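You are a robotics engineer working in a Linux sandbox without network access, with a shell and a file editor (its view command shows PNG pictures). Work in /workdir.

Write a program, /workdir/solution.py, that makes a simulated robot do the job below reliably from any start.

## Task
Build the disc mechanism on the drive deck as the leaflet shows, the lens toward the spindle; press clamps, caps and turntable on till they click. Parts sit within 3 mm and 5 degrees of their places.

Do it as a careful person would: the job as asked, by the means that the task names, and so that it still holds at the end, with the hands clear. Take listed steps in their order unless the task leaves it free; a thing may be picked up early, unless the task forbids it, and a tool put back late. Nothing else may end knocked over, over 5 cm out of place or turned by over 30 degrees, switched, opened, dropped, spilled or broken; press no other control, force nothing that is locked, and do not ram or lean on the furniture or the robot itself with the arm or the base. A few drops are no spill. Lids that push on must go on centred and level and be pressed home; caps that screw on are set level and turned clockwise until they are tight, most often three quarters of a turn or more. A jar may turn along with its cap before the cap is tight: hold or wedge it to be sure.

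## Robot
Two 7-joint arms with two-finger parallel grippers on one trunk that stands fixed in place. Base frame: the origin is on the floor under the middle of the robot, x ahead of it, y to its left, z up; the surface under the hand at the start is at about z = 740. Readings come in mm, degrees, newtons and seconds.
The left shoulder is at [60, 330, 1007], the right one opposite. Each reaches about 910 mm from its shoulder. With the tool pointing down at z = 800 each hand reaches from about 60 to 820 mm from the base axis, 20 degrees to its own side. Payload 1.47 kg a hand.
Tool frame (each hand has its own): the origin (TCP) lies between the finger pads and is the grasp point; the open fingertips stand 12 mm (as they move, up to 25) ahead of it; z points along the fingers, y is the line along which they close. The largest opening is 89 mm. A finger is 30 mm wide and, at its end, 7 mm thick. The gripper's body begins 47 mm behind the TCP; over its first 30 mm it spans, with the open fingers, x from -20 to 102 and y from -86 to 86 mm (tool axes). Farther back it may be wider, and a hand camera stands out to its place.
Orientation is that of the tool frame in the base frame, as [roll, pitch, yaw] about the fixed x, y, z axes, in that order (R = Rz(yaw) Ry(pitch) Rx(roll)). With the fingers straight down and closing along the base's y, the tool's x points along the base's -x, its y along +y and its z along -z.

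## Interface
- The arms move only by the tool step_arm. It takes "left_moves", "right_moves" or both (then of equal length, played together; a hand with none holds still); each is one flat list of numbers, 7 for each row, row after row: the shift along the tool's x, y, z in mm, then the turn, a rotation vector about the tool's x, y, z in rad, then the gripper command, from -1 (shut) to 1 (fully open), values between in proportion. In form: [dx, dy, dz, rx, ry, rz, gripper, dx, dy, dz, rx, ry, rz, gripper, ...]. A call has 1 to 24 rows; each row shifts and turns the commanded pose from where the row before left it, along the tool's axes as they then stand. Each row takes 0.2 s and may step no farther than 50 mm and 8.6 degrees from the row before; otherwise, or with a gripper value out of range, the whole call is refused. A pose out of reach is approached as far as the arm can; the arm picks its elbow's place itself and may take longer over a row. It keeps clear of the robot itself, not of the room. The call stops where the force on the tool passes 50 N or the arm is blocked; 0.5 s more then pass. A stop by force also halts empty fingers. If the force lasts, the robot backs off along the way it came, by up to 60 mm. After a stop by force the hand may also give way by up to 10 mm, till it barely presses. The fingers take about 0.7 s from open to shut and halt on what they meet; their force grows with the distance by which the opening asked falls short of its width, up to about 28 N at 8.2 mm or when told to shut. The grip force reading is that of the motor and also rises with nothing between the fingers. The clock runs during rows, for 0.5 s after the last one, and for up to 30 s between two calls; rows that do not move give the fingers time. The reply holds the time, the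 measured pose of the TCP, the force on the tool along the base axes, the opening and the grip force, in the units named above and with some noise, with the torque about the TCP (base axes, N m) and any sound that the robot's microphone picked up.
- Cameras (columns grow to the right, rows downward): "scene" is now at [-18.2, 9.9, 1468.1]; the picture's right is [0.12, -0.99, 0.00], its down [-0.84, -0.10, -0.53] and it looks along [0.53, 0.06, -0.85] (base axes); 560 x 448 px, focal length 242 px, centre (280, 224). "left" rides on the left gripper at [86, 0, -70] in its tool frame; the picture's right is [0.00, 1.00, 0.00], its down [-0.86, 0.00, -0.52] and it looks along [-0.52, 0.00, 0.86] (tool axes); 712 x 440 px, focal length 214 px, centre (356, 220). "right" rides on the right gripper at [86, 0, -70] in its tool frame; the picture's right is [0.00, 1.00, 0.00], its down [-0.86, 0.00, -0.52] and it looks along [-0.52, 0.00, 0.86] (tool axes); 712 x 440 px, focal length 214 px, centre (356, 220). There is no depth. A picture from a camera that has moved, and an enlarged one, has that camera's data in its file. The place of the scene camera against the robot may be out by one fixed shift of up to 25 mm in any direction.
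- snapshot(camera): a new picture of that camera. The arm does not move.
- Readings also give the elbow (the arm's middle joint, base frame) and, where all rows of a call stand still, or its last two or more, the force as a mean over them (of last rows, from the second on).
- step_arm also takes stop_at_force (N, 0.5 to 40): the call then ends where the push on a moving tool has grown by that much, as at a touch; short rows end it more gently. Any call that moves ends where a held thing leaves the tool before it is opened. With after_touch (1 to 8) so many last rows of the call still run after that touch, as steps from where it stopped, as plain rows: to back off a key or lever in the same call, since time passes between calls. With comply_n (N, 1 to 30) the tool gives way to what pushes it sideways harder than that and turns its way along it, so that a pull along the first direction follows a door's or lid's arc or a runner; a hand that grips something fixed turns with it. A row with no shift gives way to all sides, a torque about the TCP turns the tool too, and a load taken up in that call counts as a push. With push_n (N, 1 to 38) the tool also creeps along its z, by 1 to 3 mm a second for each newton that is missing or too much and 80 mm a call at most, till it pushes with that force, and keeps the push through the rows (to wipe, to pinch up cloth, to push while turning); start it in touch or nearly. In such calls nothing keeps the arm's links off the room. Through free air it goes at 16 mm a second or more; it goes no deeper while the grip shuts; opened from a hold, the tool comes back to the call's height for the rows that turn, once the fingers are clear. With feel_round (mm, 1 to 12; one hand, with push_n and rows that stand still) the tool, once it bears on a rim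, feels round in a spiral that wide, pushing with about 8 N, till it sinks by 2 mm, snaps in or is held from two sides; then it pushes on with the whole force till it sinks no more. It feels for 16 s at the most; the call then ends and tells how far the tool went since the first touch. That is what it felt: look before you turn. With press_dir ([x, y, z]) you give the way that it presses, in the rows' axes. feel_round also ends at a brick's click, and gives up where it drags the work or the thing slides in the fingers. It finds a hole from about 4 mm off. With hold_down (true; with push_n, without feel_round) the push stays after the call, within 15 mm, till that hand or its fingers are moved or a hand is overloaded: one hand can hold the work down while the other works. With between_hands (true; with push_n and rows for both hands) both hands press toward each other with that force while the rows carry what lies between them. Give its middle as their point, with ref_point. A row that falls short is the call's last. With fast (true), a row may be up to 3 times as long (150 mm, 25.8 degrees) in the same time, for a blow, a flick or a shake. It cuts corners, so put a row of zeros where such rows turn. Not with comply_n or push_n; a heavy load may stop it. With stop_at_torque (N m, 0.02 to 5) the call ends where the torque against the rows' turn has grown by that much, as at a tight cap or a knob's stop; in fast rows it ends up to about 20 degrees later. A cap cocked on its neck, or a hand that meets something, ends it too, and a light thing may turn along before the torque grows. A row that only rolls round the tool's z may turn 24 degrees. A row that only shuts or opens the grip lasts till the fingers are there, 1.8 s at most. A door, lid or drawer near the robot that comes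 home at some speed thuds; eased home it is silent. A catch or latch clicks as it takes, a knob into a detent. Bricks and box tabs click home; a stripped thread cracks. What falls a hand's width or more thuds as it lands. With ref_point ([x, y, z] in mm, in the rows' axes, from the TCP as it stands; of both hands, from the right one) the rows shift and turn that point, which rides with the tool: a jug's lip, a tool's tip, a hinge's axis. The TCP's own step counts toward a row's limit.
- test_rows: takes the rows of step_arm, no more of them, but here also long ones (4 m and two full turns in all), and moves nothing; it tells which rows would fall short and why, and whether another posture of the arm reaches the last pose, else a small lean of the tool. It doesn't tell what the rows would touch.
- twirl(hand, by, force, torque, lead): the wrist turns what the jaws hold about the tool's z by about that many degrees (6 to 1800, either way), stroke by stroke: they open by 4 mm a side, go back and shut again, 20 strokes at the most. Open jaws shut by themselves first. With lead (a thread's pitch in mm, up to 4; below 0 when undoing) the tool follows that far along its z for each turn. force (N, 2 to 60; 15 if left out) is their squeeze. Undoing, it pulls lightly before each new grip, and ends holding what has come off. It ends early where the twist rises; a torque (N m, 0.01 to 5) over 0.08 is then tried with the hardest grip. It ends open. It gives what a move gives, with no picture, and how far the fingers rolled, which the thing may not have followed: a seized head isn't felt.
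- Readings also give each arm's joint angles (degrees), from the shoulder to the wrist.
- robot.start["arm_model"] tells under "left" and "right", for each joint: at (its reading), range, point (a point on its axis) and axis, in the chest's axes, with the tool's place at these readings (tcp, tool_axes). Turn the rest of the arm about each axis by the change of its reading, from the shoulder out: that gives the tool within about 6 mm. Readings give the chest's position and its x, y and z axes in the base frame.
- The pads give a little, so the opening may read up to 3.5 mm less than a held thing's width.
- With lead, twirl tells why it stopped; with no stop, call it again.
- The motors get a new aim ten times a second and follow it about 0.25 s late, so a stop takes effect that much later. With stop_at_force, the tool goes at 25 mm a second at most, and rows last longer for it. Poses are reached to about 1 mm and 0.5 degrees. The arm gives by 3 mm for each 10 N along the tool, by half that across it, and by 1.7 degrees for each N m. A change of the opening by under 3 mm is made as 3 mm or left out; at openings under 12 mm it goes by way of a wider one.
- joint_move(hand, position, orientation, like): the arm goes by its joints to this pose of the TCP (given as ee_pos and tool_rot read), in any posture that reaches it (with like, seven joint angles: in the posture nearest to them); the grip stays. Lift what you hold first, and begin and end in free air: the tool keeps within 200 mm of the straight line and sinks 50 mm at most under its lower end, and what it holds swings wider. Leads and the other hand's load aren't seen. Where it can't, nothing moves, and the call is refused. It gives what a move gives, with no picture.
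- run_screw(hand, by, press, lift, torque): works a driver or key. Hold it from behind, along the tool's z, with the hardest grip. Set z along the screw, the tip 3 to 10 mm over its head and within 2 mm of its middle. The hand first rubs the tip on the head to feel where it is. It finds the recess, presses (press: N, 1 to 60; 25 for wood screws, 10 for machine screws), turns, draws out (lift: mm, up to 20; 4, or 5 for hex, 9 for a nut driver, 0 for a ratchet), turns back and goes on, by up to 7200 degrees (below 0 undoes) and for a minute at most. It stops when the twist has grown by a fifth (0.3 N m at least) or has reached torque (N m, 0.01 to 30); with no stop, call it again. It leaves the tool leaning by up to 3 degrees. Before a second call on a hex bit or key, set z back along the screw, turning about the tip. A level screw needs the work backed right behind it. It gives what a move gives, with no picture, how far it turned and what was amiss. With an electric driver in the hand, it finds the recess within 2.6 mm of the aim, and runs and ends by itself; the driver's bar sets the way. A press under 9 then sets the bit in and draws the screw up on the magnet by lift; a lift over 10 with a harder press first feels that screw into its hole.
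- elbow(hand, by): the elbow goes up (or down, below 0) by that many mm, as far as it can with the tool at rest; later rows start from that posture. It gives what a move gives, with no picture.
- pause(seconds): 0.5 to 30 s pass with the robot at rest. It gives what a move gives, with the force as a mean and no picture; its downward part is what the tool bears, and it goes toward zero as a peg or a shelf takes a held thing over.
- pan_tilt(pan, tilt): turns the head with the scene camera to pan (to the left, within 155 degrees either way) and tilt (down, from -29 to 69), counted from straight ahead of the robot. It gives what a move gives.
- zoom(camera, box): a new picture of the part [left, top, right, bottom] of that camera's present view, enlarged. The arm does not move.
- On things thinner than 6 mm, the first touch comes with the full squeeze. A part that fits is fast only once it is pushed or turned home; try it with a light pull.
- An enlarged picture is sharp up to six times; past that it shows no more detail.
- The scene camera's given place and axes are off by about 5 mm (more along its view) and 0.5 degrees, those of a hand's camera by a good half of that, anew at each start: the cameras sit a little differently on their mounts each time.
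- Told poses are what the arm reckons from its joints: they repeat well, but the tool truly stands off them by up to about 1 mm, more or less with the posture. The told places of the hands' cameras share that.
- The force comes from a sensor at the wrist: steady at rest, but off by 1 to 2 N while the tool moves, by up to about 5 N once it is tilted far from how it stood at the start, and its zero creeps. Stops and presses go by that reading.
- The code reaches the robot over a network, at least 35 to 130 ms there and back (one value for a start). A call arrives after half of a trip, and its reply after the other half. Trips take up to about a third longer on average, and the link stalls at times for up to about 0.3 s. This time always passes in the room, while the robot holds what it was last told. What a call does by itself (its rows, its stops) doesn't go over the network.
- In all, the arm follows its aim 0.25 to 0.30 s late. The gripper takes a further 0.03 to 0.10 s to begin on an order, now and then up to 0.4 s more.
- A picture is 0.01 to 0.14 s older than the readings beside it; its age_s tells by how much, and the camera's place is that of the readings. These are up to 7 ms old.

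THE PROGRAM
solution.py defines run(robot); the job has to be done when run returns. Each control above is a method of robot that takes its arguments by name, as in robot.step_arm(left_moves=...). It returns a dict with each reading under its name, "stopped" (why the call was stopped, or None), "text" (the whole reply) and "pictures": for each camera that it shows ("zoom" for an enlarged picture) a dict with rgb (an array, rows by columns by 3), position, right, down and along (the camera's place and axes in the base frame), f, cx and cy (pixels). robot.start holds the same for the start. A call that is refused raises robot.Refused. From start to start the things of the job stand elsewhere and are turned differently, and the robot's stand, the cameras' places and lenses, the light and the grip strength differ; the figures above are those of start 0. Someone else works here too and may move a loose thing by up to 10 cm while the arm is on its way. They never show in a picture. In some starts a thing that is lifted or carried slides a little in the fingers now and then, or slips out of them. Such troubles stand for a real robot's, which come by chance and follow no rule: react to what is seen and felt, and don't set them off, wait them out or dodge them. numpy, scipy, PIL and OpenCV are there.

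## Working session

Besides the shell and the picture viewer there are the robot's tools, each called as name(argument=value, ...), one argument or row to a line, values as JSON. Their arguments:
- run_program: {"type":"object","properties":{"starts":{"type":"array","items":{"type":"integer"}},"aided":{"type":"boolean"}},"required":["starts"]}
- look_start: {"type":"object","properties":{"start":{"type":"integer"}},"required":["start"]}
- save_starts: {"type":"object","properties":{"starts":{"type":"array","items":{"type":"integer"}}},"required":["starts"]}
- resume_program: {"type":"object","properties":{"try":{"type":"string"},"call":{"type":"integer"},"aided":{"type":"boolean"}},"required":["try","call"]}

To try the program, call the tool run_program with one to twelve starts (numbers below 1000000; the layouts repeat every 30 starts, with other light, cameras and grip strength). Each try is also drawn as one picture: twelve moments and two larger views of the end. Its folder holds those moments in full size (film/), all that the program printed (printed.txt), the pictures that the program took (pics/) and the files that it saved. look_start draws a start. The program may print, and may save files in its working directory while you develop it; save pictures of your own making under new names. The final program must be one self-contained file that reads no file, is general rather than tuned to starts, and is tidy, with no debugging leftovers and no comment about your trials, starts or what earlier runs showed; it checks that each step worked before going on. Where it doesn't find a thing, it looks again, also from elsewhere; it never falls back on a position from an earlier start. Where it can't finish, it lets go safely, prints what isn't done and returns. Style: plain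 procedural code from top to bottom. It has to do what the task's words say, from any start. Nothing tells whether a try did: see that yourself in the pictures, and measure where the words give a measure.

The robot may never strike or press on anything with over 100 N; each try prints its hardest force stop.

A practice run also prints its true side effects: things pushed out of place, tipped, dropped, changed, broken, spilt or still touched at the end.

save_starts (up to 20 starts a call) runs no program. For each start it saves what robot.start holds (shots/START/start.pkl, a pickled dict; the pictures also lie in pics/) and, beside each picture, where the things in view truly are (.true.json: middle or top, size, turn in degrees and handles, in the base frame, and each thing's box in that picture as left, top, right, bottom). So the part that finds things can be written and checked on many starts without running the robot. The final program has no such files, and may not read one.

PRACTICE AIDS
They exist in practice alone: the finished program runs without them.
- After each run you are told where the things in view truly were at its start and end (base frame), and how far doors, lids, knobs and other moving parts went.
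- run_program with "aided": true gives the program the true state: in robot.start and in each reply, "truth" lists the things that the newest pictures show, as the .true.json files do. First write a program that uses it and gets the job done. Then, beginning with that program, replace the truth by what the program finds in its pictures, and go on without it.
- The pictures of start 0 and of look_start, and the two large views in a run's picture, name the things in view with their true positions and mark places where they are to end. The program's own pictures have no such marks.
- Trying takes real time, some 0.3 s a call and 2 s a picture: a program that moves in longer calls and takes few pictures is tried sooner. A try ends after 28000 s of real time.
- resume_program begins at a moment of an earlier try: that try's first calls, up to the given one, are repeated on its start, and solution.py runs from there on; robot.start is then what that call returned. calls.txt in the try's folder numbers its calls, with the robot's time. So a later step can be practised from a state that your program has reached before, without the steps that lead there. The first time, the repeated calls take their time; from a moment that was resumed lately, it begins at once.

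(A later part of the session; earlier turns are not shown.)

View /workdir/v/a.png

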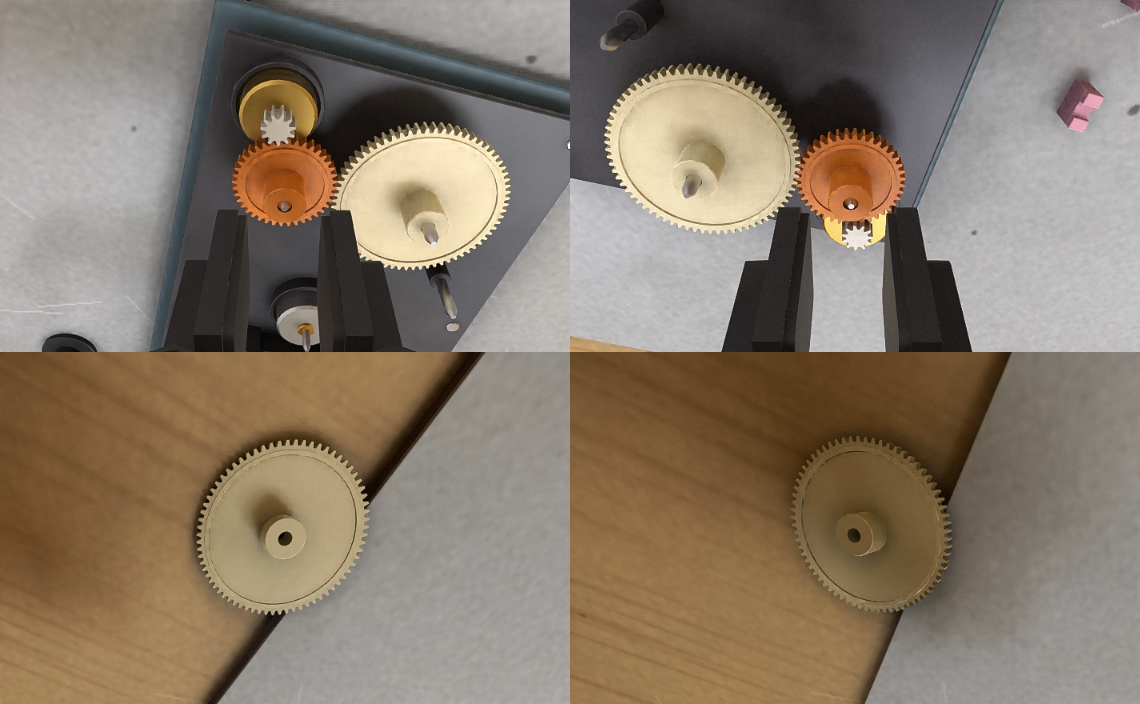

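```bash
cd /workdir && ls && wc -l src/*.py && grep -n "PAINTS" -A14 src/b_shape.py | head -80
```

```text
brief.sh
build.py
crop.py
devutil.py
e1.py
exstat.py
inhand.py
lint.py
mont.py
o1.txt
o2.txt
pics
plotlay.py
q1.py
q2.py
q3.py
q4.py
q5.py
q6.py
q7.py
q8.py
resume.py
runs
shots
solution.py
src
start0
step.py
sub.py
summ.py
t10.py
t11.py
t12.py
t13.py
t14.py
t15.py
t16.py
t17.py
t18.py
t19.py
t2.py
t20.py
t21.py
t22.py
t23.py
t24.py
t25.py
t26.py
t27.py
t28.py
t3.py
t4.py
t5.py
t6.py
t7.py
t8.py
t9.py
t_bundle.py
t_ortho.py
truth.py
unused.py
v
x1.py
x2.py
x3.py
x_feel.py
x_rail.py
x_resume.py
    80 src/a_head.py
   105 src/b_shape.py
   140 src/c_models.py
   149 src/d_fit.py
    38 src/devtail.py
   320 src/e_move.py
    50 src/explib.py
   260 src/f_look.py
   341 src/g_find.py
   223 src/h_plan.py
   361 src/i_handle.py
   123 src/z_run.py
  2190 total
3:PAINTS = {  # ranges of log(red / green), log(green / blue) and log brightness, all against the mat's grey
4-    'black': ((-0.3, 0.12), (-0.35, 0.15), (-4, -0.6)), 'white': ((-0.03, 0.04), (-0.05, 0.05), (0.08, 1)),
5-    'blue': ((-0.8, -0.2), (-0.8, -0.25), (-1, 1)), 'green': ((-0.9, -0.25), (0.12, 0.55), (-1.3, 1)),
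6-    'red': ((0.55, 1.6), (-0.06, 0.2), (-0.9, 1)), 'orange': ((0.32, 0.7), (0.26, 1.3), (-0.7, 1)),
7-    'gold': ((0.08, 0.34), (0.45, 1.5), (-0.9, 1)), 'cream': ((0.02, 0.1), (0.11, 0.25), (-0.1, 1)),
8-    'steel': ((-0.05, 0.1), (-0.07, 0.14), (-0.7, 1))}
9-
10-
11-def box(x0, x1, y0, y1, z0, z1, paint=None):
12-    return [SimpleNamespace(round=False, low=np.minimum([x0, y0, z0], [x1, y1, z1]).astype(float),
13-                            high=np.maximum([x0, y0, z0], [x1, y1, z1]).astype(float), paint=paint)]
14-
15-
16-def lathe(profile, paint=None, at=(0, 0)):
17-    """Cones about an upright axis, from a rising list of (radius, height)."""
--
66:        paints=np.array([list(PAINTS).index(s.paint) if s.paint else -1 for s in boxes + cones]))
67-
68-
69-def cast(model, eye, rays, inset=0.06):
70-    """How far along each ray from the eye each solid is met, in ray lengths; inf for a miss."""
71-    rays = np.where(np.abs(rays) < 1e-9, 1e-9, rays)[:, None, :]
72-    a = (model.boxes[:, 0] + inset - eye) / rays
73-    b = (model.boxes[:, 1] - inset - eye) / rays
74-    enter, leave = np.minimum(a, b).max(2), np.maximum(a, b).min(2)
75-    cones = model.cones
76-    to_axis, flat = cones[:, :2] - eye[:2], rays[:, 0, :2]
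77-    square = (flat ** 2).sum(1)[:, None]
78-    nearest = flat @ to_axis.T / square
79-    radius = np.minimum(cones[:, 2], cones[:, 4]) - inset
80-    spread = nearest ** 2 - ((to_axis ** 2).sum(1) - radius ** 2) / square
```

```bash
cd /workdir && cat src/a_head.py src/b_shape.py src/d_fit.py
```

```text
"""Build the disc mechanism on the drive deck, in the order of the leaflet.

Every thing is known by a model of boxes and cones, whose edges are fitted to the pictures of the
hand cameras. Each part is found, taken, looked at in the fingers, set in by feel and checked.
Lengths are in mm and angles in degrees; a pose is a 4 x 4 matrix, in the base frame unless told.
"""
from functools import lru_cache
from itertools import product
from types import SimpleNamespace

import cv2
import numpy as np
from scipy import ndimage
from scipy.optimize import least_squares
from scipy.spatial.transform import Rotation

X, Y, Z = np.eye(3)
TABLE_Z, MAT_Z = 740.0, 748.0

cell = SimpleNamespace()  # what is known of the robot and the things; filled in by run


# ---------------------------------------------------------------- poses

def unit(v):
    return v / np.maximum(np.linalg.norm(v, axis=-1, keepdims=True), 1e-9)


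def pose(position=(0, 0, 0), axes=np.eye(3)):
    result = np.eye(4)
    result[:3, :3], result[:3, 3] = axes, position
    return result


def shift(x=0.0, y=0.0, z=0.0):
    return pose((x, y, z))


def turn(axis, degrees):
    return pose(axes=Rotation.from_rotvec(unit(np.asarray(axis, float)) * np.radians(degrees)).as_matrix())


def inverse(frame):
    return pose(-frame[:3, :3].T @ frame[:3, 3], frame[:3, :3].T)


def place(frame, points):
    return np.asarray(points, float) @ frame[:3, :3].T + frame[:3, 3]


def angle(a, b):
    return np.degrees(np.arccos(np.clip(unit(a) @ unit(b), -1, 1)))


def heading(frame):
    return np.degrees(np.arctan2(frame[1, 0], frame[0, 0]))


def rotation_vector(axes):
    return cv2.Rodrigues(np.ascontiguousarray(axes))[0].ravel()


def nudged(frame, step):
    """The pose shifted by step[:3] and turned about its own origin by step[3:] (rad)."""
    return pose(frame[:3, 3] + step[:3], cv2.Rodrigues(np.array(step[3:], float))[0] @ frame[:3, :3])


def offset(frame, reference):
    """The step that takes the reference to the pose."""
    return np.r_[frame[:3, 3] - reference[:3, 3], rotation_vector(frame[:3, :3] @ reference[:3, :3].T)]


def aligning(a, b):
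    """The smallest turn that takes direction a to direction b."""
    axis = np.cross(a, b)
    if np.linalg.norm(axis) < 1e-9:
        axis = np.cross(a, X if abs(a[0]) < 0.9 else Y)
    return turn(axis, angle(a, b))


# ---------------------------------------------------------------- shapes

PAINTS = {  # ranges of log(red / green), log(green / blue) and log brightness, all against the mat's grey
    'black': ((-0.3, 0.12), (-0.35, 0.15), (-4, -0.6)), 'white': ((-0.03, 0.04), (-0.05, 0.05), (0.08, 1)),
    'blue': ((-0.8, -0.2), (-0.8, -0.25), (-1, 1)), 'green': ((-0.9, -0.25), (0.12, 0.55), (-1.3, 1)),
    'red': ((0.55, 1.6), (-0.06, 0.2), (-0.9, 1)), 'orange': ((0.32, 0.7), (0.26, 1.3), (-0.7, 1)),
    'gold': ((0.08, 0.34), (0.45, 1.5), (-0.9, 1)), 'cream': ((0.02, 0.1), (0.11, 0.25), (-0.1, 1)),
    'steel': ((-0.05, 0.1), (-0.07, 0.14), (-0.7, 1))}


def box(x0, x1, y0, y1, z0, z1, paint=None):
    return [SimpleNamespace(round=False, low=np.minimum([x0, y0, z0], [x1, y1, z1]).astype(float),
                            high=np.maximum([x0, y0, z0], [x1, y1, z1]).astype(float), paint=paint)]


def lathe(profile, paint=None, at=(0, 0)):
    """Cones about an upright axis, from a rising list of (radius, height)."""
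    return [SimpleNamespace(round=True, at=np.array(at, float), r0=r0, z0=z0, r1=r1, z1=z1, paint=paint,
                            low=np.r_[np.subtract(at, max(r0, r1)), z0], high=np.r_[np.add(at, max(r0, r1)), z1])
            for (r0, z0), (r1, z1) in zip(profile, profile[1:]) if z1 > z0]


def circle(centre, radius, spacing):
    """Points and tangents round a level circle."""
    count = max(8, int(2 * np.pi * radius / spacing))
    a = (np.arange(count) + 0.5) * 2 * np.pi / count
    ring = np.c_[np.cos(a), np.sin(a), np.zeros(count)]
    return np.c_[centre + radius * ring, np.cross(Z, ring)]


def line(a, b, spacing):
    """Points and tangents along a straight edge."""
    count = int(round(np.linalg.norm(b - a) / spacing))
    along = (np.arange(count)[:, None] + 0.5) / max(count, 1)
    return np.c_[a + along * (b - a), np.tile(unit(b - a), (count, 1))]


def edge_list(solids, marks, spacing):
    """The solids' sharp edges, and the level circles (x, y, z, radius) marked on them."""
    edges, circles = [], set(marks)
    for s in solids:
        if s.round:
            circles |= {(*s.at, s.z0, s.r0), (*s.at, s.z1, s.r1)}
            continue
        for axis in range(3):
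            for corner in ((0, 0), (0, 1), (1, 0), (1, 1)):
                a = np.where(np.insert(corner, axis, 0), s.high, s.low)
                b = np.where(np.insert(corner, axis, 1), s.high, s.low)
                edges.append(line(a, b, spacing))
    return edges + [circle(np.array(c[:3]), c[3], spacing) for c in sorted(circles)]


def shape(solids, marks=(), spacing=1.5):
    """A model: its solids, and points on its edges."""
    boxes, cones = [s for s in solids if not s.round], [s for s in solids if s.round]
    edges = np.vstack(edge_list(solids, marks, spacing))
    low, high = edges[:, :3].min(0), edges[:, :3].max(0)
    middle = (low + high) / 2
    hoops = [circle(np.array([*s.at, z]), s.r0, 3) for s in cones for z in np.arange(s.z0 + 3, s.z1 - 1, 3)]
    return SimpleNamespace(
        solids=solids, spacing=spacing, edges=edges, points=np.vstack([edges, *hoops])[:, :3],
        low=low, high=high, middle=middle, radius=np.linalg.norm(edges[:, :3] - middle, axis=1).max(),
        bounds=np.array([[s.low, s.high] for s in boxes + cones]),
        boxes=np.array([[s.low, s.high] for s in boxes]).reshape(-1, 2, 3),
        cones=np.array([[*s.at, s.r0, s.z0, s.r1, s.z1] for s in cones]).reshape(-1, 6),
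        paints=np.array([list(PAINTS).index(s.paint) if s.paint else -1 for s in boxes + cones]))


def cast(model, eye, rays, inset=0.06):
    """How far along each ray from the eye each solid is met, in ray lengths; inf for a miss."""
    rays = np.where(np.abs(rays) < 1e-9, 1e-9, rays)[:, None, :]
    a = (model.boxes[:, 0] + inset - eye) / rays
    b = (model.boxes[:, 1] - inset - eye) / rays
    enter, leave = np.minimum(a, b).max(2), np.maximum(a, b).min(2)
    cones = model.cones
    to_axis, flat = cones[:, :2] - eye[:2], rays[:, 0, :2]
    square = (flat ** 2).sum(1)[:, None]
    nearest = flat @ to_axis.T / square
    radius = np.minimum(cones[:, 2], cones[:, 4]) - inset
    spread = nearest ** 2 - ((to_axis ** 2).sum(1) - radius ** 2) / square
    half = np.where(spread > 0, np.sqrt(np.abs(spread)), -1e6)
    a = (cones[:, 3] + inset - eye[2]) / rays[..., 2]
    b = (cones[:, 5] - inset - eye[2]) / rays[..., 2]
    enter = np.hstack([enter, np.maximum(nearest - half, np.minimum(a, b))])
    leave = np.hstack([leave, np.minimum(nearest + half, np.maximum(a, b))])
    return np.where((enter < leave) & (leave > 0), enter, np.inf)


def outline(model, eye):
    """Points and tangents on the sides of the model's cones where the eye sees them end."""
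    found = [np.zeros((0, 6))]
    for x, y, r0, z0, r1, z1 in model.cones:
        cosine = (r0 + (r1 - r0) / (z1 - z0) * (eye[2] - z0)) / max(np.hypot(eye[0] - x, eye[1] - y), 1e-6)
        if abs(cosine) < 1 and z1 - z0 > model.spacing:
            for a in np.arctan2(eye[1] - y, eye[0] - x) + np.arccos(cosine) * np.array([-1, 1]):
                found.append(line(np.array([x + r0 * np.cos(a), y + r0 * np.sin(a), z0]),
                                  np.array([x + r1 * np.cos(a), y + r1 * np.sin(a), z1]), model.spacing))
    return np.vstack(found)


def visible_edges(model, eye):
    edges = np.vstack([model.edges, outline(model, eye)])
    return edges[cast(model, eye, edges[:, :3] - eye).min(1) > 1]


# ---------------------------------------------------------------- fitting models to pictures

FROM_AFAR, FROM_NEAR = (10, 8, 6, 4, 3, 2, 2), (1.4, 1, 0.7, 0.5, 0.3)  # how far each round of a fit seeks its edges


def make_view(picture, mount=np.eye(4), blockers=()):
    """A picture with its camera's pose, and the (model, pose) pairs that may hide things in it."""
    axes = Rotation.from_matrix(np.column_stack([picture[k] for k in ('right', 'down', 'along')])).as_matrix()
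    return SimpleNamespace(camera=pose(picture['position'], axes) @ mount, f=picture['f'],
                           centre=np.array([picture['cx'], picture['cy']]) - 0.5,
                           rgb=picture['rgb'], blurred={}, blockers=list(blockers), hand=None)


def hiding(view, items):
    """The view with more things that hide what lies behind them."""
    return SimpleNamespace(**{**vars(view), 'blockers': view.blockers + list(items)})


def project(view, points):
    """Pixels and depths of points."""
    local = place(inverse(view.camera), points)
    depth = np.maximum(local[..., 2:], 1e-3)
    return view.centre + view.f * local[..., :2] / depth, depth[..., 0]


def in_sight(view, points, margin=3):
    pixels, depth = project(view, points)
    size = np.array(view.rgb.shape[1::-1])
    seen = (depth > 10) & (pixels > margin).all(1) & (pixels < size - 1 - margin).all(1)
    for model, frame in view.blockers:
        back = inverse(frame)
        eye = place(back, view.camera[:3, 3])
        seen[seen] = cast(model, eye, place(back, points[seen]) - eye).min(1) > 1
    return seen


def sample(view, pixels, blur):
    """The colours at an array of pixels, after a blur of about that many pixels."""
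    level = int(np.clip(round(2 * np.log2(max(blur, 0.1))), -1, 6))
    if level not in view.blurred:
        view.blurred[level] = cv2.GaussianBlur(view.rgb.astype(np.float32), (0, 0), 2 ** (level / 2))
    grid = pixels.reshape(len(pixels), -1, 2).astype(np.float32)
    colours = cv2.remap(view.blurred[level], grid, None, cv2.INTER_LINEAR, borderMode=cv2.BORDER_REPLICATE)
    return colours.reshape(*pixels.shape[:-1], 3)


def edges_in_view(view, model, frame):
    """The model's edge points and tangents that the view shows, in the model's frame."""
    edges = visible_edges(model, place(inverse(frame), view.camera[:3, 3]))
    points = place(frame, edges[:, :3])
    end_on = np.abs((unit(points - view.camera[:3, 3]) * (edges[:, 3:] @ frame[:3, :3].T)).sum(1)) > 0.96
    return edges[in_sight(view, points) & ~end_on]


def match_edges(view, edges, frame, reach):
    """For each edge point the best edge of the picture within about reach mm of it.

    Gives the points, the directions in which they were searched, how far off the picture's edges
    lie that way (mm), and how well each is matched (0 to 1).
    """
    points = place(frame, edges[:, :3])
    pixels, depth = project(view, points)
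    along = unit(project(view, points + 0.1 * edges[:, 3:] @ frame[:3, :3].T)[0] - pixels)
    across = along[:, ::-1] * [-1, 1]
    rays = (pixels - view.centre) / view.f
    normals = np.c_[across, -(across * rays).sum(1)] @ view.camera[:3, :3].T
    scale = view.f / np.median(depth)
    step = max(0.6, reach * scale / 5)
    steps = np.arange(-12, 13) * step
    sideways = np.linspace(-1, 1, 5) * max(1.5, 0.6 * scale, 1.5 * step)
    grid = (pixels[:, None, None] + steps[:, None, None] * across[:, None, None]
            + sideways[:, None] * along[:, None, None])
    profile = sample(view, grid, 0.8 * step).mean(2)
    change = np.linalg.norm(profile[:, 2:] - profile[:, :-2], axis=2)
    before, here, after = change[:, :-2], change[:, 1:-1], change[:, 2:]
    peak = (here >= before) & (here > after)
    fine = np.where(peak, 0.5 * (before - after) / np.minimum(before - 2 * here + after, -1e-6), 0)
    distance = (steps[2:-2] + fine * step) * (depth / view.f)[:, None]
    contrast = here / (profile[:, 2:-2].mean(2) + 25) * max(1, 1.5 / step)
    nearness = np.exp(-0.5 * (distance / max(reach, 0.7 / scale)) ** 2)
    quality = peak * contrast ** 2 / (contrast ** 2 + 0.07 ** 2) * nearness
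    best = (quality * contrast ** 0.25).argmax(1)[:, None]
    return (points, normals, np.take_along_axis(distance, best, 1)[:, 0], np.take_along_axis(quality, best, 1)[:, 0])


def firmness(shifts, turns, axes=np.eye(3)):
    """How firmly a pose is known that is good to these shifts (mm) and turns (degrees) along the axes."""
    spread = np.r_[np.broadcast_to(shifts, 3), np.radians(np.broadcast_to(turns, 3))]
    both = np.kron(np.eye(2), axes)
    return both @ np.diag(spread ** -2.0) @ both.T


def fit(views, model, frame, reaches=(2, 1.4, 1, 0.7, 0.5, 0.3, 0.2, 0.15), known=None):
    """Draw a pose onto the edges in the views; known is a (pose, firmness) that holds it too.

    Gives the pose, and the share of the model's edges that the views bear out.
    """
    support = 0.0
    for reach in reaches:
        normal, right, qualities = firmness(4 * reach, 20 * reach), np.zeros(6), []
        for view in views:
            edges = edges_in_view(view, model, frame)
            if len(edges) < 4:
                continue
            points, normals, distance, quality = match_edges(view, edges, frame, reach)
            rows = np.c_[normals, np.cross(points - frame[:3, 3], normals)]
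            weights = quality / (0.25 + reach) ** 2
            normal += rows.T @ (rows * weights[:, None])
            right += rows.T @ (weights * distance)
            qualities.append(quality)
        if not qualities:
            return frame, 0.0
        if known:
            normal += known[1]
            right += known[1] @ offset(known[0], frame)
        frame = nudged(frame, np.linalg.solve(normal, right))
        support = np.concatenate(qualities).mean()
    return frame, support


def rail_ends(view, frame):
    """How far from this pose's each end of a rail's bright streak over the dark deck lies, and how plain it is."""
    steps, sideways = np.arange(-62, 62, 0.25), np.arange(-32, 33) * 0.25
    across = unit(np.cross(frame[:3, 2], frame[:3, 3] - view.camera[:3, 3]))
    grid = place(frame, np.outer(steps, Z))[:, None] + np.outer(sideways, across)
    light = np.log(ndimage.uniform_filter1d(sample(view, project(view, grid)[0], 0.7).max(2), 13, axis=1) + 40)
    streak = light - np.maximum(np.roll(light, 14, 1), np.roll(light, -14, 1))
    rows = np.arange(len(steps))
    lines = [np.round(np.interp(steps, (-38, 38), ends)).astype(int) for ends in product(range(16, 49), repeat=2)]
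    columns = max(lines, key=lambda columns: streak[rows, columns][np.abs(steps) < 36].sum())
    rise = 7.5 * ndimage.gaussian_filter1d(light[rows, columns], 3, order=1)
    ends, plain = [], []
    for side in (-1, 1):
        best = (-side * rise * np.exp(-0.5 * ((steps - side * 38.5) / 14) ** 2)).argmax()
        end = grid[best, columns[best]]
        slant = np.radians(angle(end - view.camera[:3, 3], side * frame[:3, 2]))
        ends.append(end - side * 1.8 * max(1 / np.tan(slant), 0) * frame[:3, 2])
        plain.append(-side * rise[best])
    return place(inverse(frame), ends) - RAIL_ENDS, plain


def rail_lies(view, frame):
    """Whether the view shows a rail in just this pose."""
    off, plain = rail_ends(view, frame)
    note('rail', min(plain), np.linalg.norm(off[:, :2], axis=1), off[:, 2].mean(), off[1, 2] - off[0, 2])
    aside, along = np.linalg.norm(off[:, :2], axis=1), off[:, 2]
    return min(plain) > 0.3 and aside.max() < 1.7 and abs(along.mean()) < 2 and np.ptp(along) < 1.4
```

```bash
cd /workdir && cat src/g_find.py
```

```text
# ---------------------------------------------------------------- finding the parts

def set_on(model, frame, position, height):
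    """The pose, turned as the frame is, with the model's middle over the position and its foot at this height."""
    turned = pose(axes=frame[:3, :3])
    x, y, _ = position - place(turned, model.middle)
    return shift(x, y, height - place(turned, model.points)[:, 2].min()) @ turned


def on_deck(position):
    local = place(inverse(cell.deck), position)
    return local[2] > 19 and (np.abs(local[:2]) < DECK.high[:2]).all()


def grounds_near(kind, position, reach):
    """The slopes and heights at which such a part may lie near the position: flat, or tipped over the mat's edge."""
    if on_deck(position):
        return [(np.eye(4), MAT_Z + level) for level in DECK_LEVELS]
    radius, local = SHAPES[kind].radius, place(inverse(cell.mat), position)
    beyond = np.abs(local[:2]) - MAT.high[:2]
    heights = {MAT_Z: beyond.max() < reach, TABLE_Z: beyond.max() > -reach}
    grounds = [(np.eye(4), height) for height, there in heights.items() if there]
    for axis in (0, 1):
        if abs(beyond[axis] - radius / 2) < reach + radius and kind != 'rail':
            hinge = np.cross(Z, np.sign(local[axis]) * cell.mat[:3, axis])
            grounds += [(turn(hinge, degrees), TABLE_Z) for degrees in (12, 22, 33)]
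    return grounds


def resting_poses(kind, position, reach, lies):
    return [set_on(SHAPES[kind], slope @ turn(Z, degrees) @ attitude, position, height)
            for slope, height in grounds_near(kind, position, reach) for attitude, yaws in lies for degrees in yaws]


def middle_of(kind, frame):
    return place(frame, SHAPES[kind].middle)


def rests(kind, frame, slack):
    """Whether the part could lie in this pose: by itself, or leaning on the mat, a stand or the deck."""
    points = place(frame, SHAPES[kind].points)
    if on_deck(middle_of(kind, frame)):
        seated = [(SHAPES[part.kind], part.frame) for part in cell.parts if part.seat is not None]
        return abs(room_for(points, [(DECK_TOP, cell.deck), (DECK_BODY, cell.deck)] + seated)) < slack + 1
    middle = place(inverse(cell.mat), middle_of(kind, frame))
    on_mat = points[:, 2].min() > MAT_Z - 1
    past_edge = middle[0] < -205 or on_mat and (np.abs(middle[:2]) > MAT.high[:2] + slack).any()
    if past_edge or points[:, 2].min() < TABLE_Z - slack:
        return False
    apart = room_for(points, [(STANDS, cell.mat), (DECK_BODY, cell.deck)] + [(MAT, cell.mat)] * (not on_mat))
    attitudes = LIES[kind] + (RARELY_LIES[kind] if kind != 'rail' else [])
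    by_itself = any(abs(frame[2, 2] - attitude[2, 2]) < 1e-3 for attitude, _ in attitudes)
    return apart > -slack and (apart < slack or by_itself)


def likeness(views, kind, frame):
    """How well, from 0 to 1, the views show the part's paints, its telling one above all, where the pose puts them."""
    matches, telling = [True], []
    for view in views:
        points, paints = painted_points(SHAPES[kind], place(inverse(frame), view.camera[:3, 3]))
        seen = in_sight(view, place(frame, points))
        if seen.any():
            maps = paint_maps(sample(view, project(view, place(frame, points[seen]))[0], 1), cell.arms[view.hand].white)
            match = maps[paints[seen], np.arange(seen.sum())] > 0
            matches.extend(match)
            telling.extend(match[np.array(list(PAINTS))[paints[seen]] == MARK.get(kind, '')])
    return np.sqrt(np.mean(matches) * np.mean(telling if len(telling) > 5 * len(views) else matches))


def best_view(views, position):
    """The view that shows most of what lies round the position, from nearest."""
    square = np.r_[position[:2], MAT_Z] + surface_points(box(-60, 60, -60, 60, 0, 20), 20)
    worth = [in_sight(view, square).mean() - 0.002 * np.linalg.norm(view.camera[:3, 3] - position) for view in views]
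    return views[np.argmax(worth)]


def candidates(views, kinds, rare):
    """For each kind, the few places on the table that look most like it."""
    scored = {kind: [] for kind in kinds}
    for x, y in product(range(-168, 230, 64), range(-504, 540, 64)):
        centre = place(cell.mat, [x, y, 0])
        level = charted(best_view(views, centre), centre, 110)
        shown = ndimage.uniform_filter(level.paints[:, 55:-55, 55:-55], (1, 4, 4)).max((1, 2)) > 0.5
        for kind in kinds:
            unmarked = kind not in MARK or rare and kind == 'pickup'  # which may lie on its mark
            if level.seen[70:-70, 70:-70].any() and (unmarked or shown[list(PAINTS).index(MARK[kind])]):
                frames = resting_poses(kind, centre, 32, LIES[kind] + RARELY_LIES[kind] * rare)
                slid = [slide([level], SHAPES[kind], frame, 38) for frame in frames]
                scored[kind] += [(score, middle_of(kind, frame)) for score, frame in slid if rests(kind, frame, 3.5)]
    found = {kind: [] for kind in kinds}
    for kind in kinds:
        for _, position in sorted(scored[kind], key=lambda entry: -entry[0]):
            if len(found[kind]) < 8 and all(np.linalg.norm(position - kept) > 18 for kept in found[kind]):
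                found[kind].append(position)
    return found


def against_deck(views):
    """The score and best pose of a rail that has rolled against the deck, where it is a bright streak in the shadow."""
    found = []
    for view, (start, end, _) in product(views, DECK_FOOT):
        start, end = place(cell.deck, [start, end])
        along = unit(end - start)
        points = start + np.outer(np.arange(-40, np.linalg.norm(end - start) + 40), along)
        lines = np.array([points + outward * np.cross(along, Z) for outward in (-1, 0, 1, 4, 5, 6)])
        on, beside = np.log(sample(view, project(view, lines)[0], 1).reshape(2, 3, -1, 3).max((1, 3)) + 40)
        streak = np.clip(on - beside, -0.2, 0.15) * in_sight(view, lines[-1])
        scores = 0.45 * np.convolve(streak, np.ones(RAIL_LENGTH), 'valid')
        frame = pose(points[RAIL_LENGTH // 2 + scores.argmax()]) @ aligning(Z, along)
        found.append((scores.max(), unrolled('rail', frame)))
    return max(found, key=lambda entry: entry[0])


def locate(views, kind, position, reach, tumbles=0):
    """The score and best pose of such a part within reach of the position, with so many leaning poses tried too."""
    model = SHAPES[kind]
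    twins = [(SHAPES[part.kind], part.frame) for part in cell.parts if part.frame is not None
             and (part.kind == kind and part.seat is not None or (kind, part.kind) == ('rail', 'clamp'))]
    levels = [charted(hiding(view, twins), position, 2 * model.radius + reach + 5 + 20 * on_deck(position), 1.2,
                      130 if on_deck(position) else 25, DECK_BORDERS * (kind == 'rail')) for view in views]
    found = []
    for lies, doubt in ((LIES, 0), (RARELY_LIES, 0.1 if kind == 'rail' or len(views) > 1 else 1)):
        slid = [slide(levels, model, frame, reach) for frame in resting_poses(kind, position, reach, lies[kind])]
        slid.sort(key=lambda entry: -entry[0])
        found += [(score - doubt - 2 * (not rests(kind, frame, 2.5)), score, frame) for score, frame in slid[:40]]
    found.sort(key=lambda entry: -entry[0])
    chance = np.random.default_rng(0)
    for trial, size in enumerate(np.geomspace(1, 0.1, tumbles)):
        index = trial % 6
        step = size * chance.normal(size=6) * [0, 0, 5, 0.4, 0.4, 0.15]
        score, frame = slide(levels, model, nudged(found[index][2] @ pose(model.middle), step) @ pose(-model.middle), 6)
        if score - 0.3 > found[index][0] and rests(kind, frame, 2.5):
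            found[index] = (score - 0.3, score, frame)
    return max(found, key=lambda entry: entry[0])[1:]


def spot_taken(kind, frame, but=None):
    """Whether a part in this pose would lie in something else that is known."""
    model = SHAPES[kind]
    core = place(frame, model.middle + 0.6 * (model.points - model.middle))
    solid = [thing for thing in things(but) if thing[0] is not SURROUNDINGS]
    return room_for(np.vstack([core, middle_of(kind, frame)]), solid) < -3.5 * on_deck(middle_of(kind, frame))


def mistrust(kind, frame):
    """What is taken off the score where closer looks have not found such a part; for a rail, all along that line."""
    blanks = np.reshape(cell.blanks[kind], (-1, 3))
    near = np.linalg.norm((blanks - middle_of(kind, frame))[:, :2], axis=1) < 20
    if kind == 'rail':
        local = place(inverse(frame), blanks)
        near |= np.linalg.norm(local[:, :2], axis=1) < 8 + 0.07 * np.abs(local[:, 2])
    return 0.8 * near.sum()


def gone(part, views):
    """Whether the views show the part's place on the table, and nothing like it there."""
    position = middle_of(part.kind, part.frame)
    showing = [view for view in views if in_sight(view, place(part.frame, SHAPES[part.kind].points)).all()]
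    if on_deck(position) or not showing:
        return False
    return all(locate([view], part.kind, position, 10)[0] < 0.6 * LEAST_SCORE[part.kind] for view in showing)


def identify(views, rare):
    """Forget the parts that the views show to be gone, and give those without a pose the best places found."""
    views = [hiding(view, [(DECK_BLOCK, cell.deck), (LEAFLET_BLOCK, cell.leaflet)]) for view in views]
    for part in cell.parts:
        if part.frame is not None and gone(part, views):
            part.frame = None
    missing = [part for part in cell.parts if part.frame is None]
    kinds = [kind for kind in LEAST_SCORE if any(part.kind == kind for part in missing)]
    for kind, positions in candidates(views, kinds, rare).items():
        positions = [position for position in positions if room_for(position[None], things()) > 0]
        located = [locate([best_view(views, position)], kind, position, 7) for position in positions]
        if kind == 'rail':
            located.append(against_deck(views))
        leads = sorted(((score - mistrust(kind, frame), frame) for score, frame in located), key=lambda lead: -lead[0])
        cell.leads[kind] += leads
        for score, frame in leads:
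            free = [part for part in missing if part.kind == kind and part.frame is None]
            note('candidate', kind, score, frame, spot_taken(kind, frame))
            if free and score > LEAST_SCORE[kind] and not spot_taken(kind, frame):
                free[0].frame = frame


def sweep(hand, higher=0):
    """Pictures of this hand's side of the table, strip by strip."""
    views = []
    set_opening(hand, FULL_GAP)
    for y in np.arange(-375, 430, 133)[::SIDE[hand]]:
        tool = cell.mat @ shift(-10, y, 0) @ turn(Z, -90 * SIDE[hand]) @ shift(50 - higher, 0, 220 + higher / 2) @ DOWN
        if SIDE[hand] * place(cell.mat, y * Y)[1] > 0 and travel(hand, tool):
            hold_still()
            views += [look(hand, place(cell.mat, [x, y, 0]), 105) for x in (-100, 85)]
            keep('tile', views[-2:])
    return views


def unrolled(kind, frame):
    """The pose, for a rail with its x axis as nearly down as can be."""
    across = unit(np.cross(Z, frame[:3, 2]))
    return pose(frame[:3, 3], np.c_[np.cross(across, frame[:3, 2]), across, frame[:3, 2]]) if kind == 'rail' else frame


def right_end_up(views, kind, frame):
    """The pose, for a cap on end turned over if need be: only its lower end has a dark hole."""
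    if kind != 'cap' or abs(frame[2, 2]) < 0.8:
        return frame
    model = SHAPES[kind]
    turned = frame @ pose(model.middle) @ turn(X, 180) @ pose(-model.middle)
    hole_up, hole_down = (turned, frame) if frame[2, 2] > 0 else (frame, turned)
    rings = [place(hole_up, circle(np.zeros(3), radius, 1)[:, :3]) for radius in (1, 3.8)]
    hole, face = [np.median([sample(view, project(view, ring)[0], 1)[:, 0] for view in views]) for ring in rings]
    note('hole', hole / face)
    return hole_up if hole < 0.7 * face else hole_down


def levelled(part, frame):
    """The pose set flat on the mat, the table or the deck's top; None where the part plainly does not lie so."""
    kind, middle = part.kind, middle_of(part.kind, frame)
    for attitude, _ in LIES[kind] + [UPRIGHT] * (kind != 'rail'):
        if kind in ('clamp', 'pickup') or abs(attitude[2, 2]) > 0.9:
            axis, wanted = frame[:3, :3] @ attitude[2, :3], Z
        else:
            axis, wanted = frame[:3, 2], frame[:3, 2] * [1, 1, 0]
        for height in (MAT_Z + DECK_LEVELS[0],) if on_deck(middle) else (MAT_Z, TABLE_Z):
            flat = set_on(SHAPES[kind], aligning(axis, wanted) @ frame, middle, height)
            free = rests(kind, flat, 1) and room_for(place(flat, SHAPES[kind].points), things(part)) > -1
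            if max(angle(axis, wanted) / 3.5, abs(middle_of(kind, flat)[2] - middle[2]) / 2.5) < (1.6 if free else 1):
                return flat
    return None


def stereo_views(hand, point, reach, facing):
    """Two close pictures of a place, taken side by side, by this hand and turned as in facing if that can be."""
    ground = shift(*point[:2], MAT_Z + 35 * on_deck(point))
    for hand, height, degrees in product((hand, other(hand)), (150, 190, 240), sorted(range(-150, 181, 30), key=abs)):
        middle = ground @ turn(Z, heading(facing) + 180 + degrees) @ shift(60, 0, height - 70) @ DOWN
        pair = [middle @ shift(y=y) for y in (-50, 50)]
        pair.sort(key=lambda tool: np.linalg.norm(tool[:3, 3] - cell.arms[hand].aim[:3, 3]))
        fingers = finger_points(cell.arms[hand].opening)
        free = all(room_for(place(tool, fingers), things()) > 8 and within_reach(hand, tool)
                   for tool in (*pair, middle))
        if free and travel(hand, pair[0]):
            hold_still()
            first = look(hand, point, reach)
            move(hand, pair[1], 34)
            hold_still()
            return [first, look(hand, point, reach)]
    return []


def examine(hand, part, facing):
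    """Look closely at where the part should lie and take its exact pose. Tells whether it is there."""
    kind, model, position = part.kind, SHAPES[part.kind], middle_of(part.kind, part.frame)
    views = stereo_views(hand, position, model.radius + 22, facing)
    keep('examine', views, kind=kind, position=position)
    if not views:
        return False
    score, frame = against_deck(views)
    if kind == 'rail' and score > LEAST_SCORE[kind] and np.linalg.norm(frame[:3, 3] - position) < 16:
        part.frame = frame
        return True
    for tumbles in (1200,) if on_deck(position) else (0, 1200):
        score, rough = locate(views, kind, position, 16, tumbles)
        rough = right_end_up(views, kind, rough)
        frame, support = fit(views, model, rough, known=(rough, firmness(2, 5)))
        note('examine', kind, score, support, likeness(views, kind, frame), frame, offset(frame, rough), tumbles)
        plain = score / LEAST_SCORE[kind] + support > 1.62 - part.faint and support > (0.25 if tumbles else 0.4)
        if plain and likeness(views, kind, frame) > 0.3 - part.faint and not spot_taken(kind, frame, part):
            flat = levelled(part, frame)
            if flat is not None:
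                frame = fit(views, model, flat, (1, 0.7, 0.5, 0.3), lying_flat(flat, 3))[0]
            part.frame = unrolled(kind, frame)
            return True
    return False


def search_views(part, views):
    keep('search', views)
    for rare in (False, True):
        if views and part.frame is None:
            identify(views, rare)


def views_round(hand, position):
    """Pictures from high up of all that lies round a place."""
    arm, ground = cell.arms[hand], np.r_[position[:2], MAT_Z]
    set_opening(hand, FULL_GAP)
    stations = viewpoints(hand, ground, 290, 0) or viewpoints(hand, ground, 260, 100)
    if not stations or not travel(hand, min(stations, key=lambda tool: angle(tool[:3, 0], arm.aim[:3, 0]))):
        return []
    hold_still()
    return [look(hand, position + side * arm.aim[:3, 0], 100) for side in (-60, 60)]


def follow_lead(part, least):
    """Give the part the best place found in this search, if its score is at least this share of a plain one."""
    leads = [(score, frame) for score, frame in cell.leads[part.kind] if not spot_taken(part.kind, frame)]
    score, frame = max(leads, key=lambda lead: lead[0], default=(-np.inf, None))
    note('lead', score, frame)
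    if score > least * LEAST_SCORE[part.kind]:
        part.frame = frame


def search_deck(hand, part):
    """Look for a part that may have fallen on the deck."""
    for x in (-58, 58):
        views = stereo_views(hand, place(cell.deck, [x, 0, 30]), 85, cell.arms[hand].aim)
        keep('searchdeck', views, kind=part.kind, x=x)
        for dx, y in product((-28, 28), (-48, 0, 48)) if views else ():
            score, frame = locate(views, part.kind, place(cell.deck, [x + dx, y, 30]), 36)
            if likeness(views, part.kind, frame) > 0.25:
                cell.leads[part.kind].append((score - mistrust(part.kind, frame), frame))
    follow_lead(part, 0.8)


def write_off(part):
    """Note that the part was not to be had where it seemed to lie."""
    cell.blanks[part.kind].append(middle_of(part.kind, part.frame))
    part.frame = None


def search_for(hand, part):
    """Look for a part round where it was, on the deck, and all over the table; at last a faint lead will do."""
    cell.leads[part.kind] = []
    if part.missed_at is not None:
        search_views(part, views_round(hand, part.missed_at))
    if part.frame is None and part.lifted:
        search_deck(hand, part)
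    for side in (hand, other(hand)):
        if part.frame is None:
            search_views(part, sweep(side, 60 if part.missed_at is None or part.faint else 0))
    if part.frame is None and part.faint and not part.lifted:
        search_deck(hand, part)
    if part.frame is None:
        follow_lead(part, 0.1)
        part.faint = min(part.faint + 0.15, 0.45)
    note('searched', part.kind, part.frame)
```

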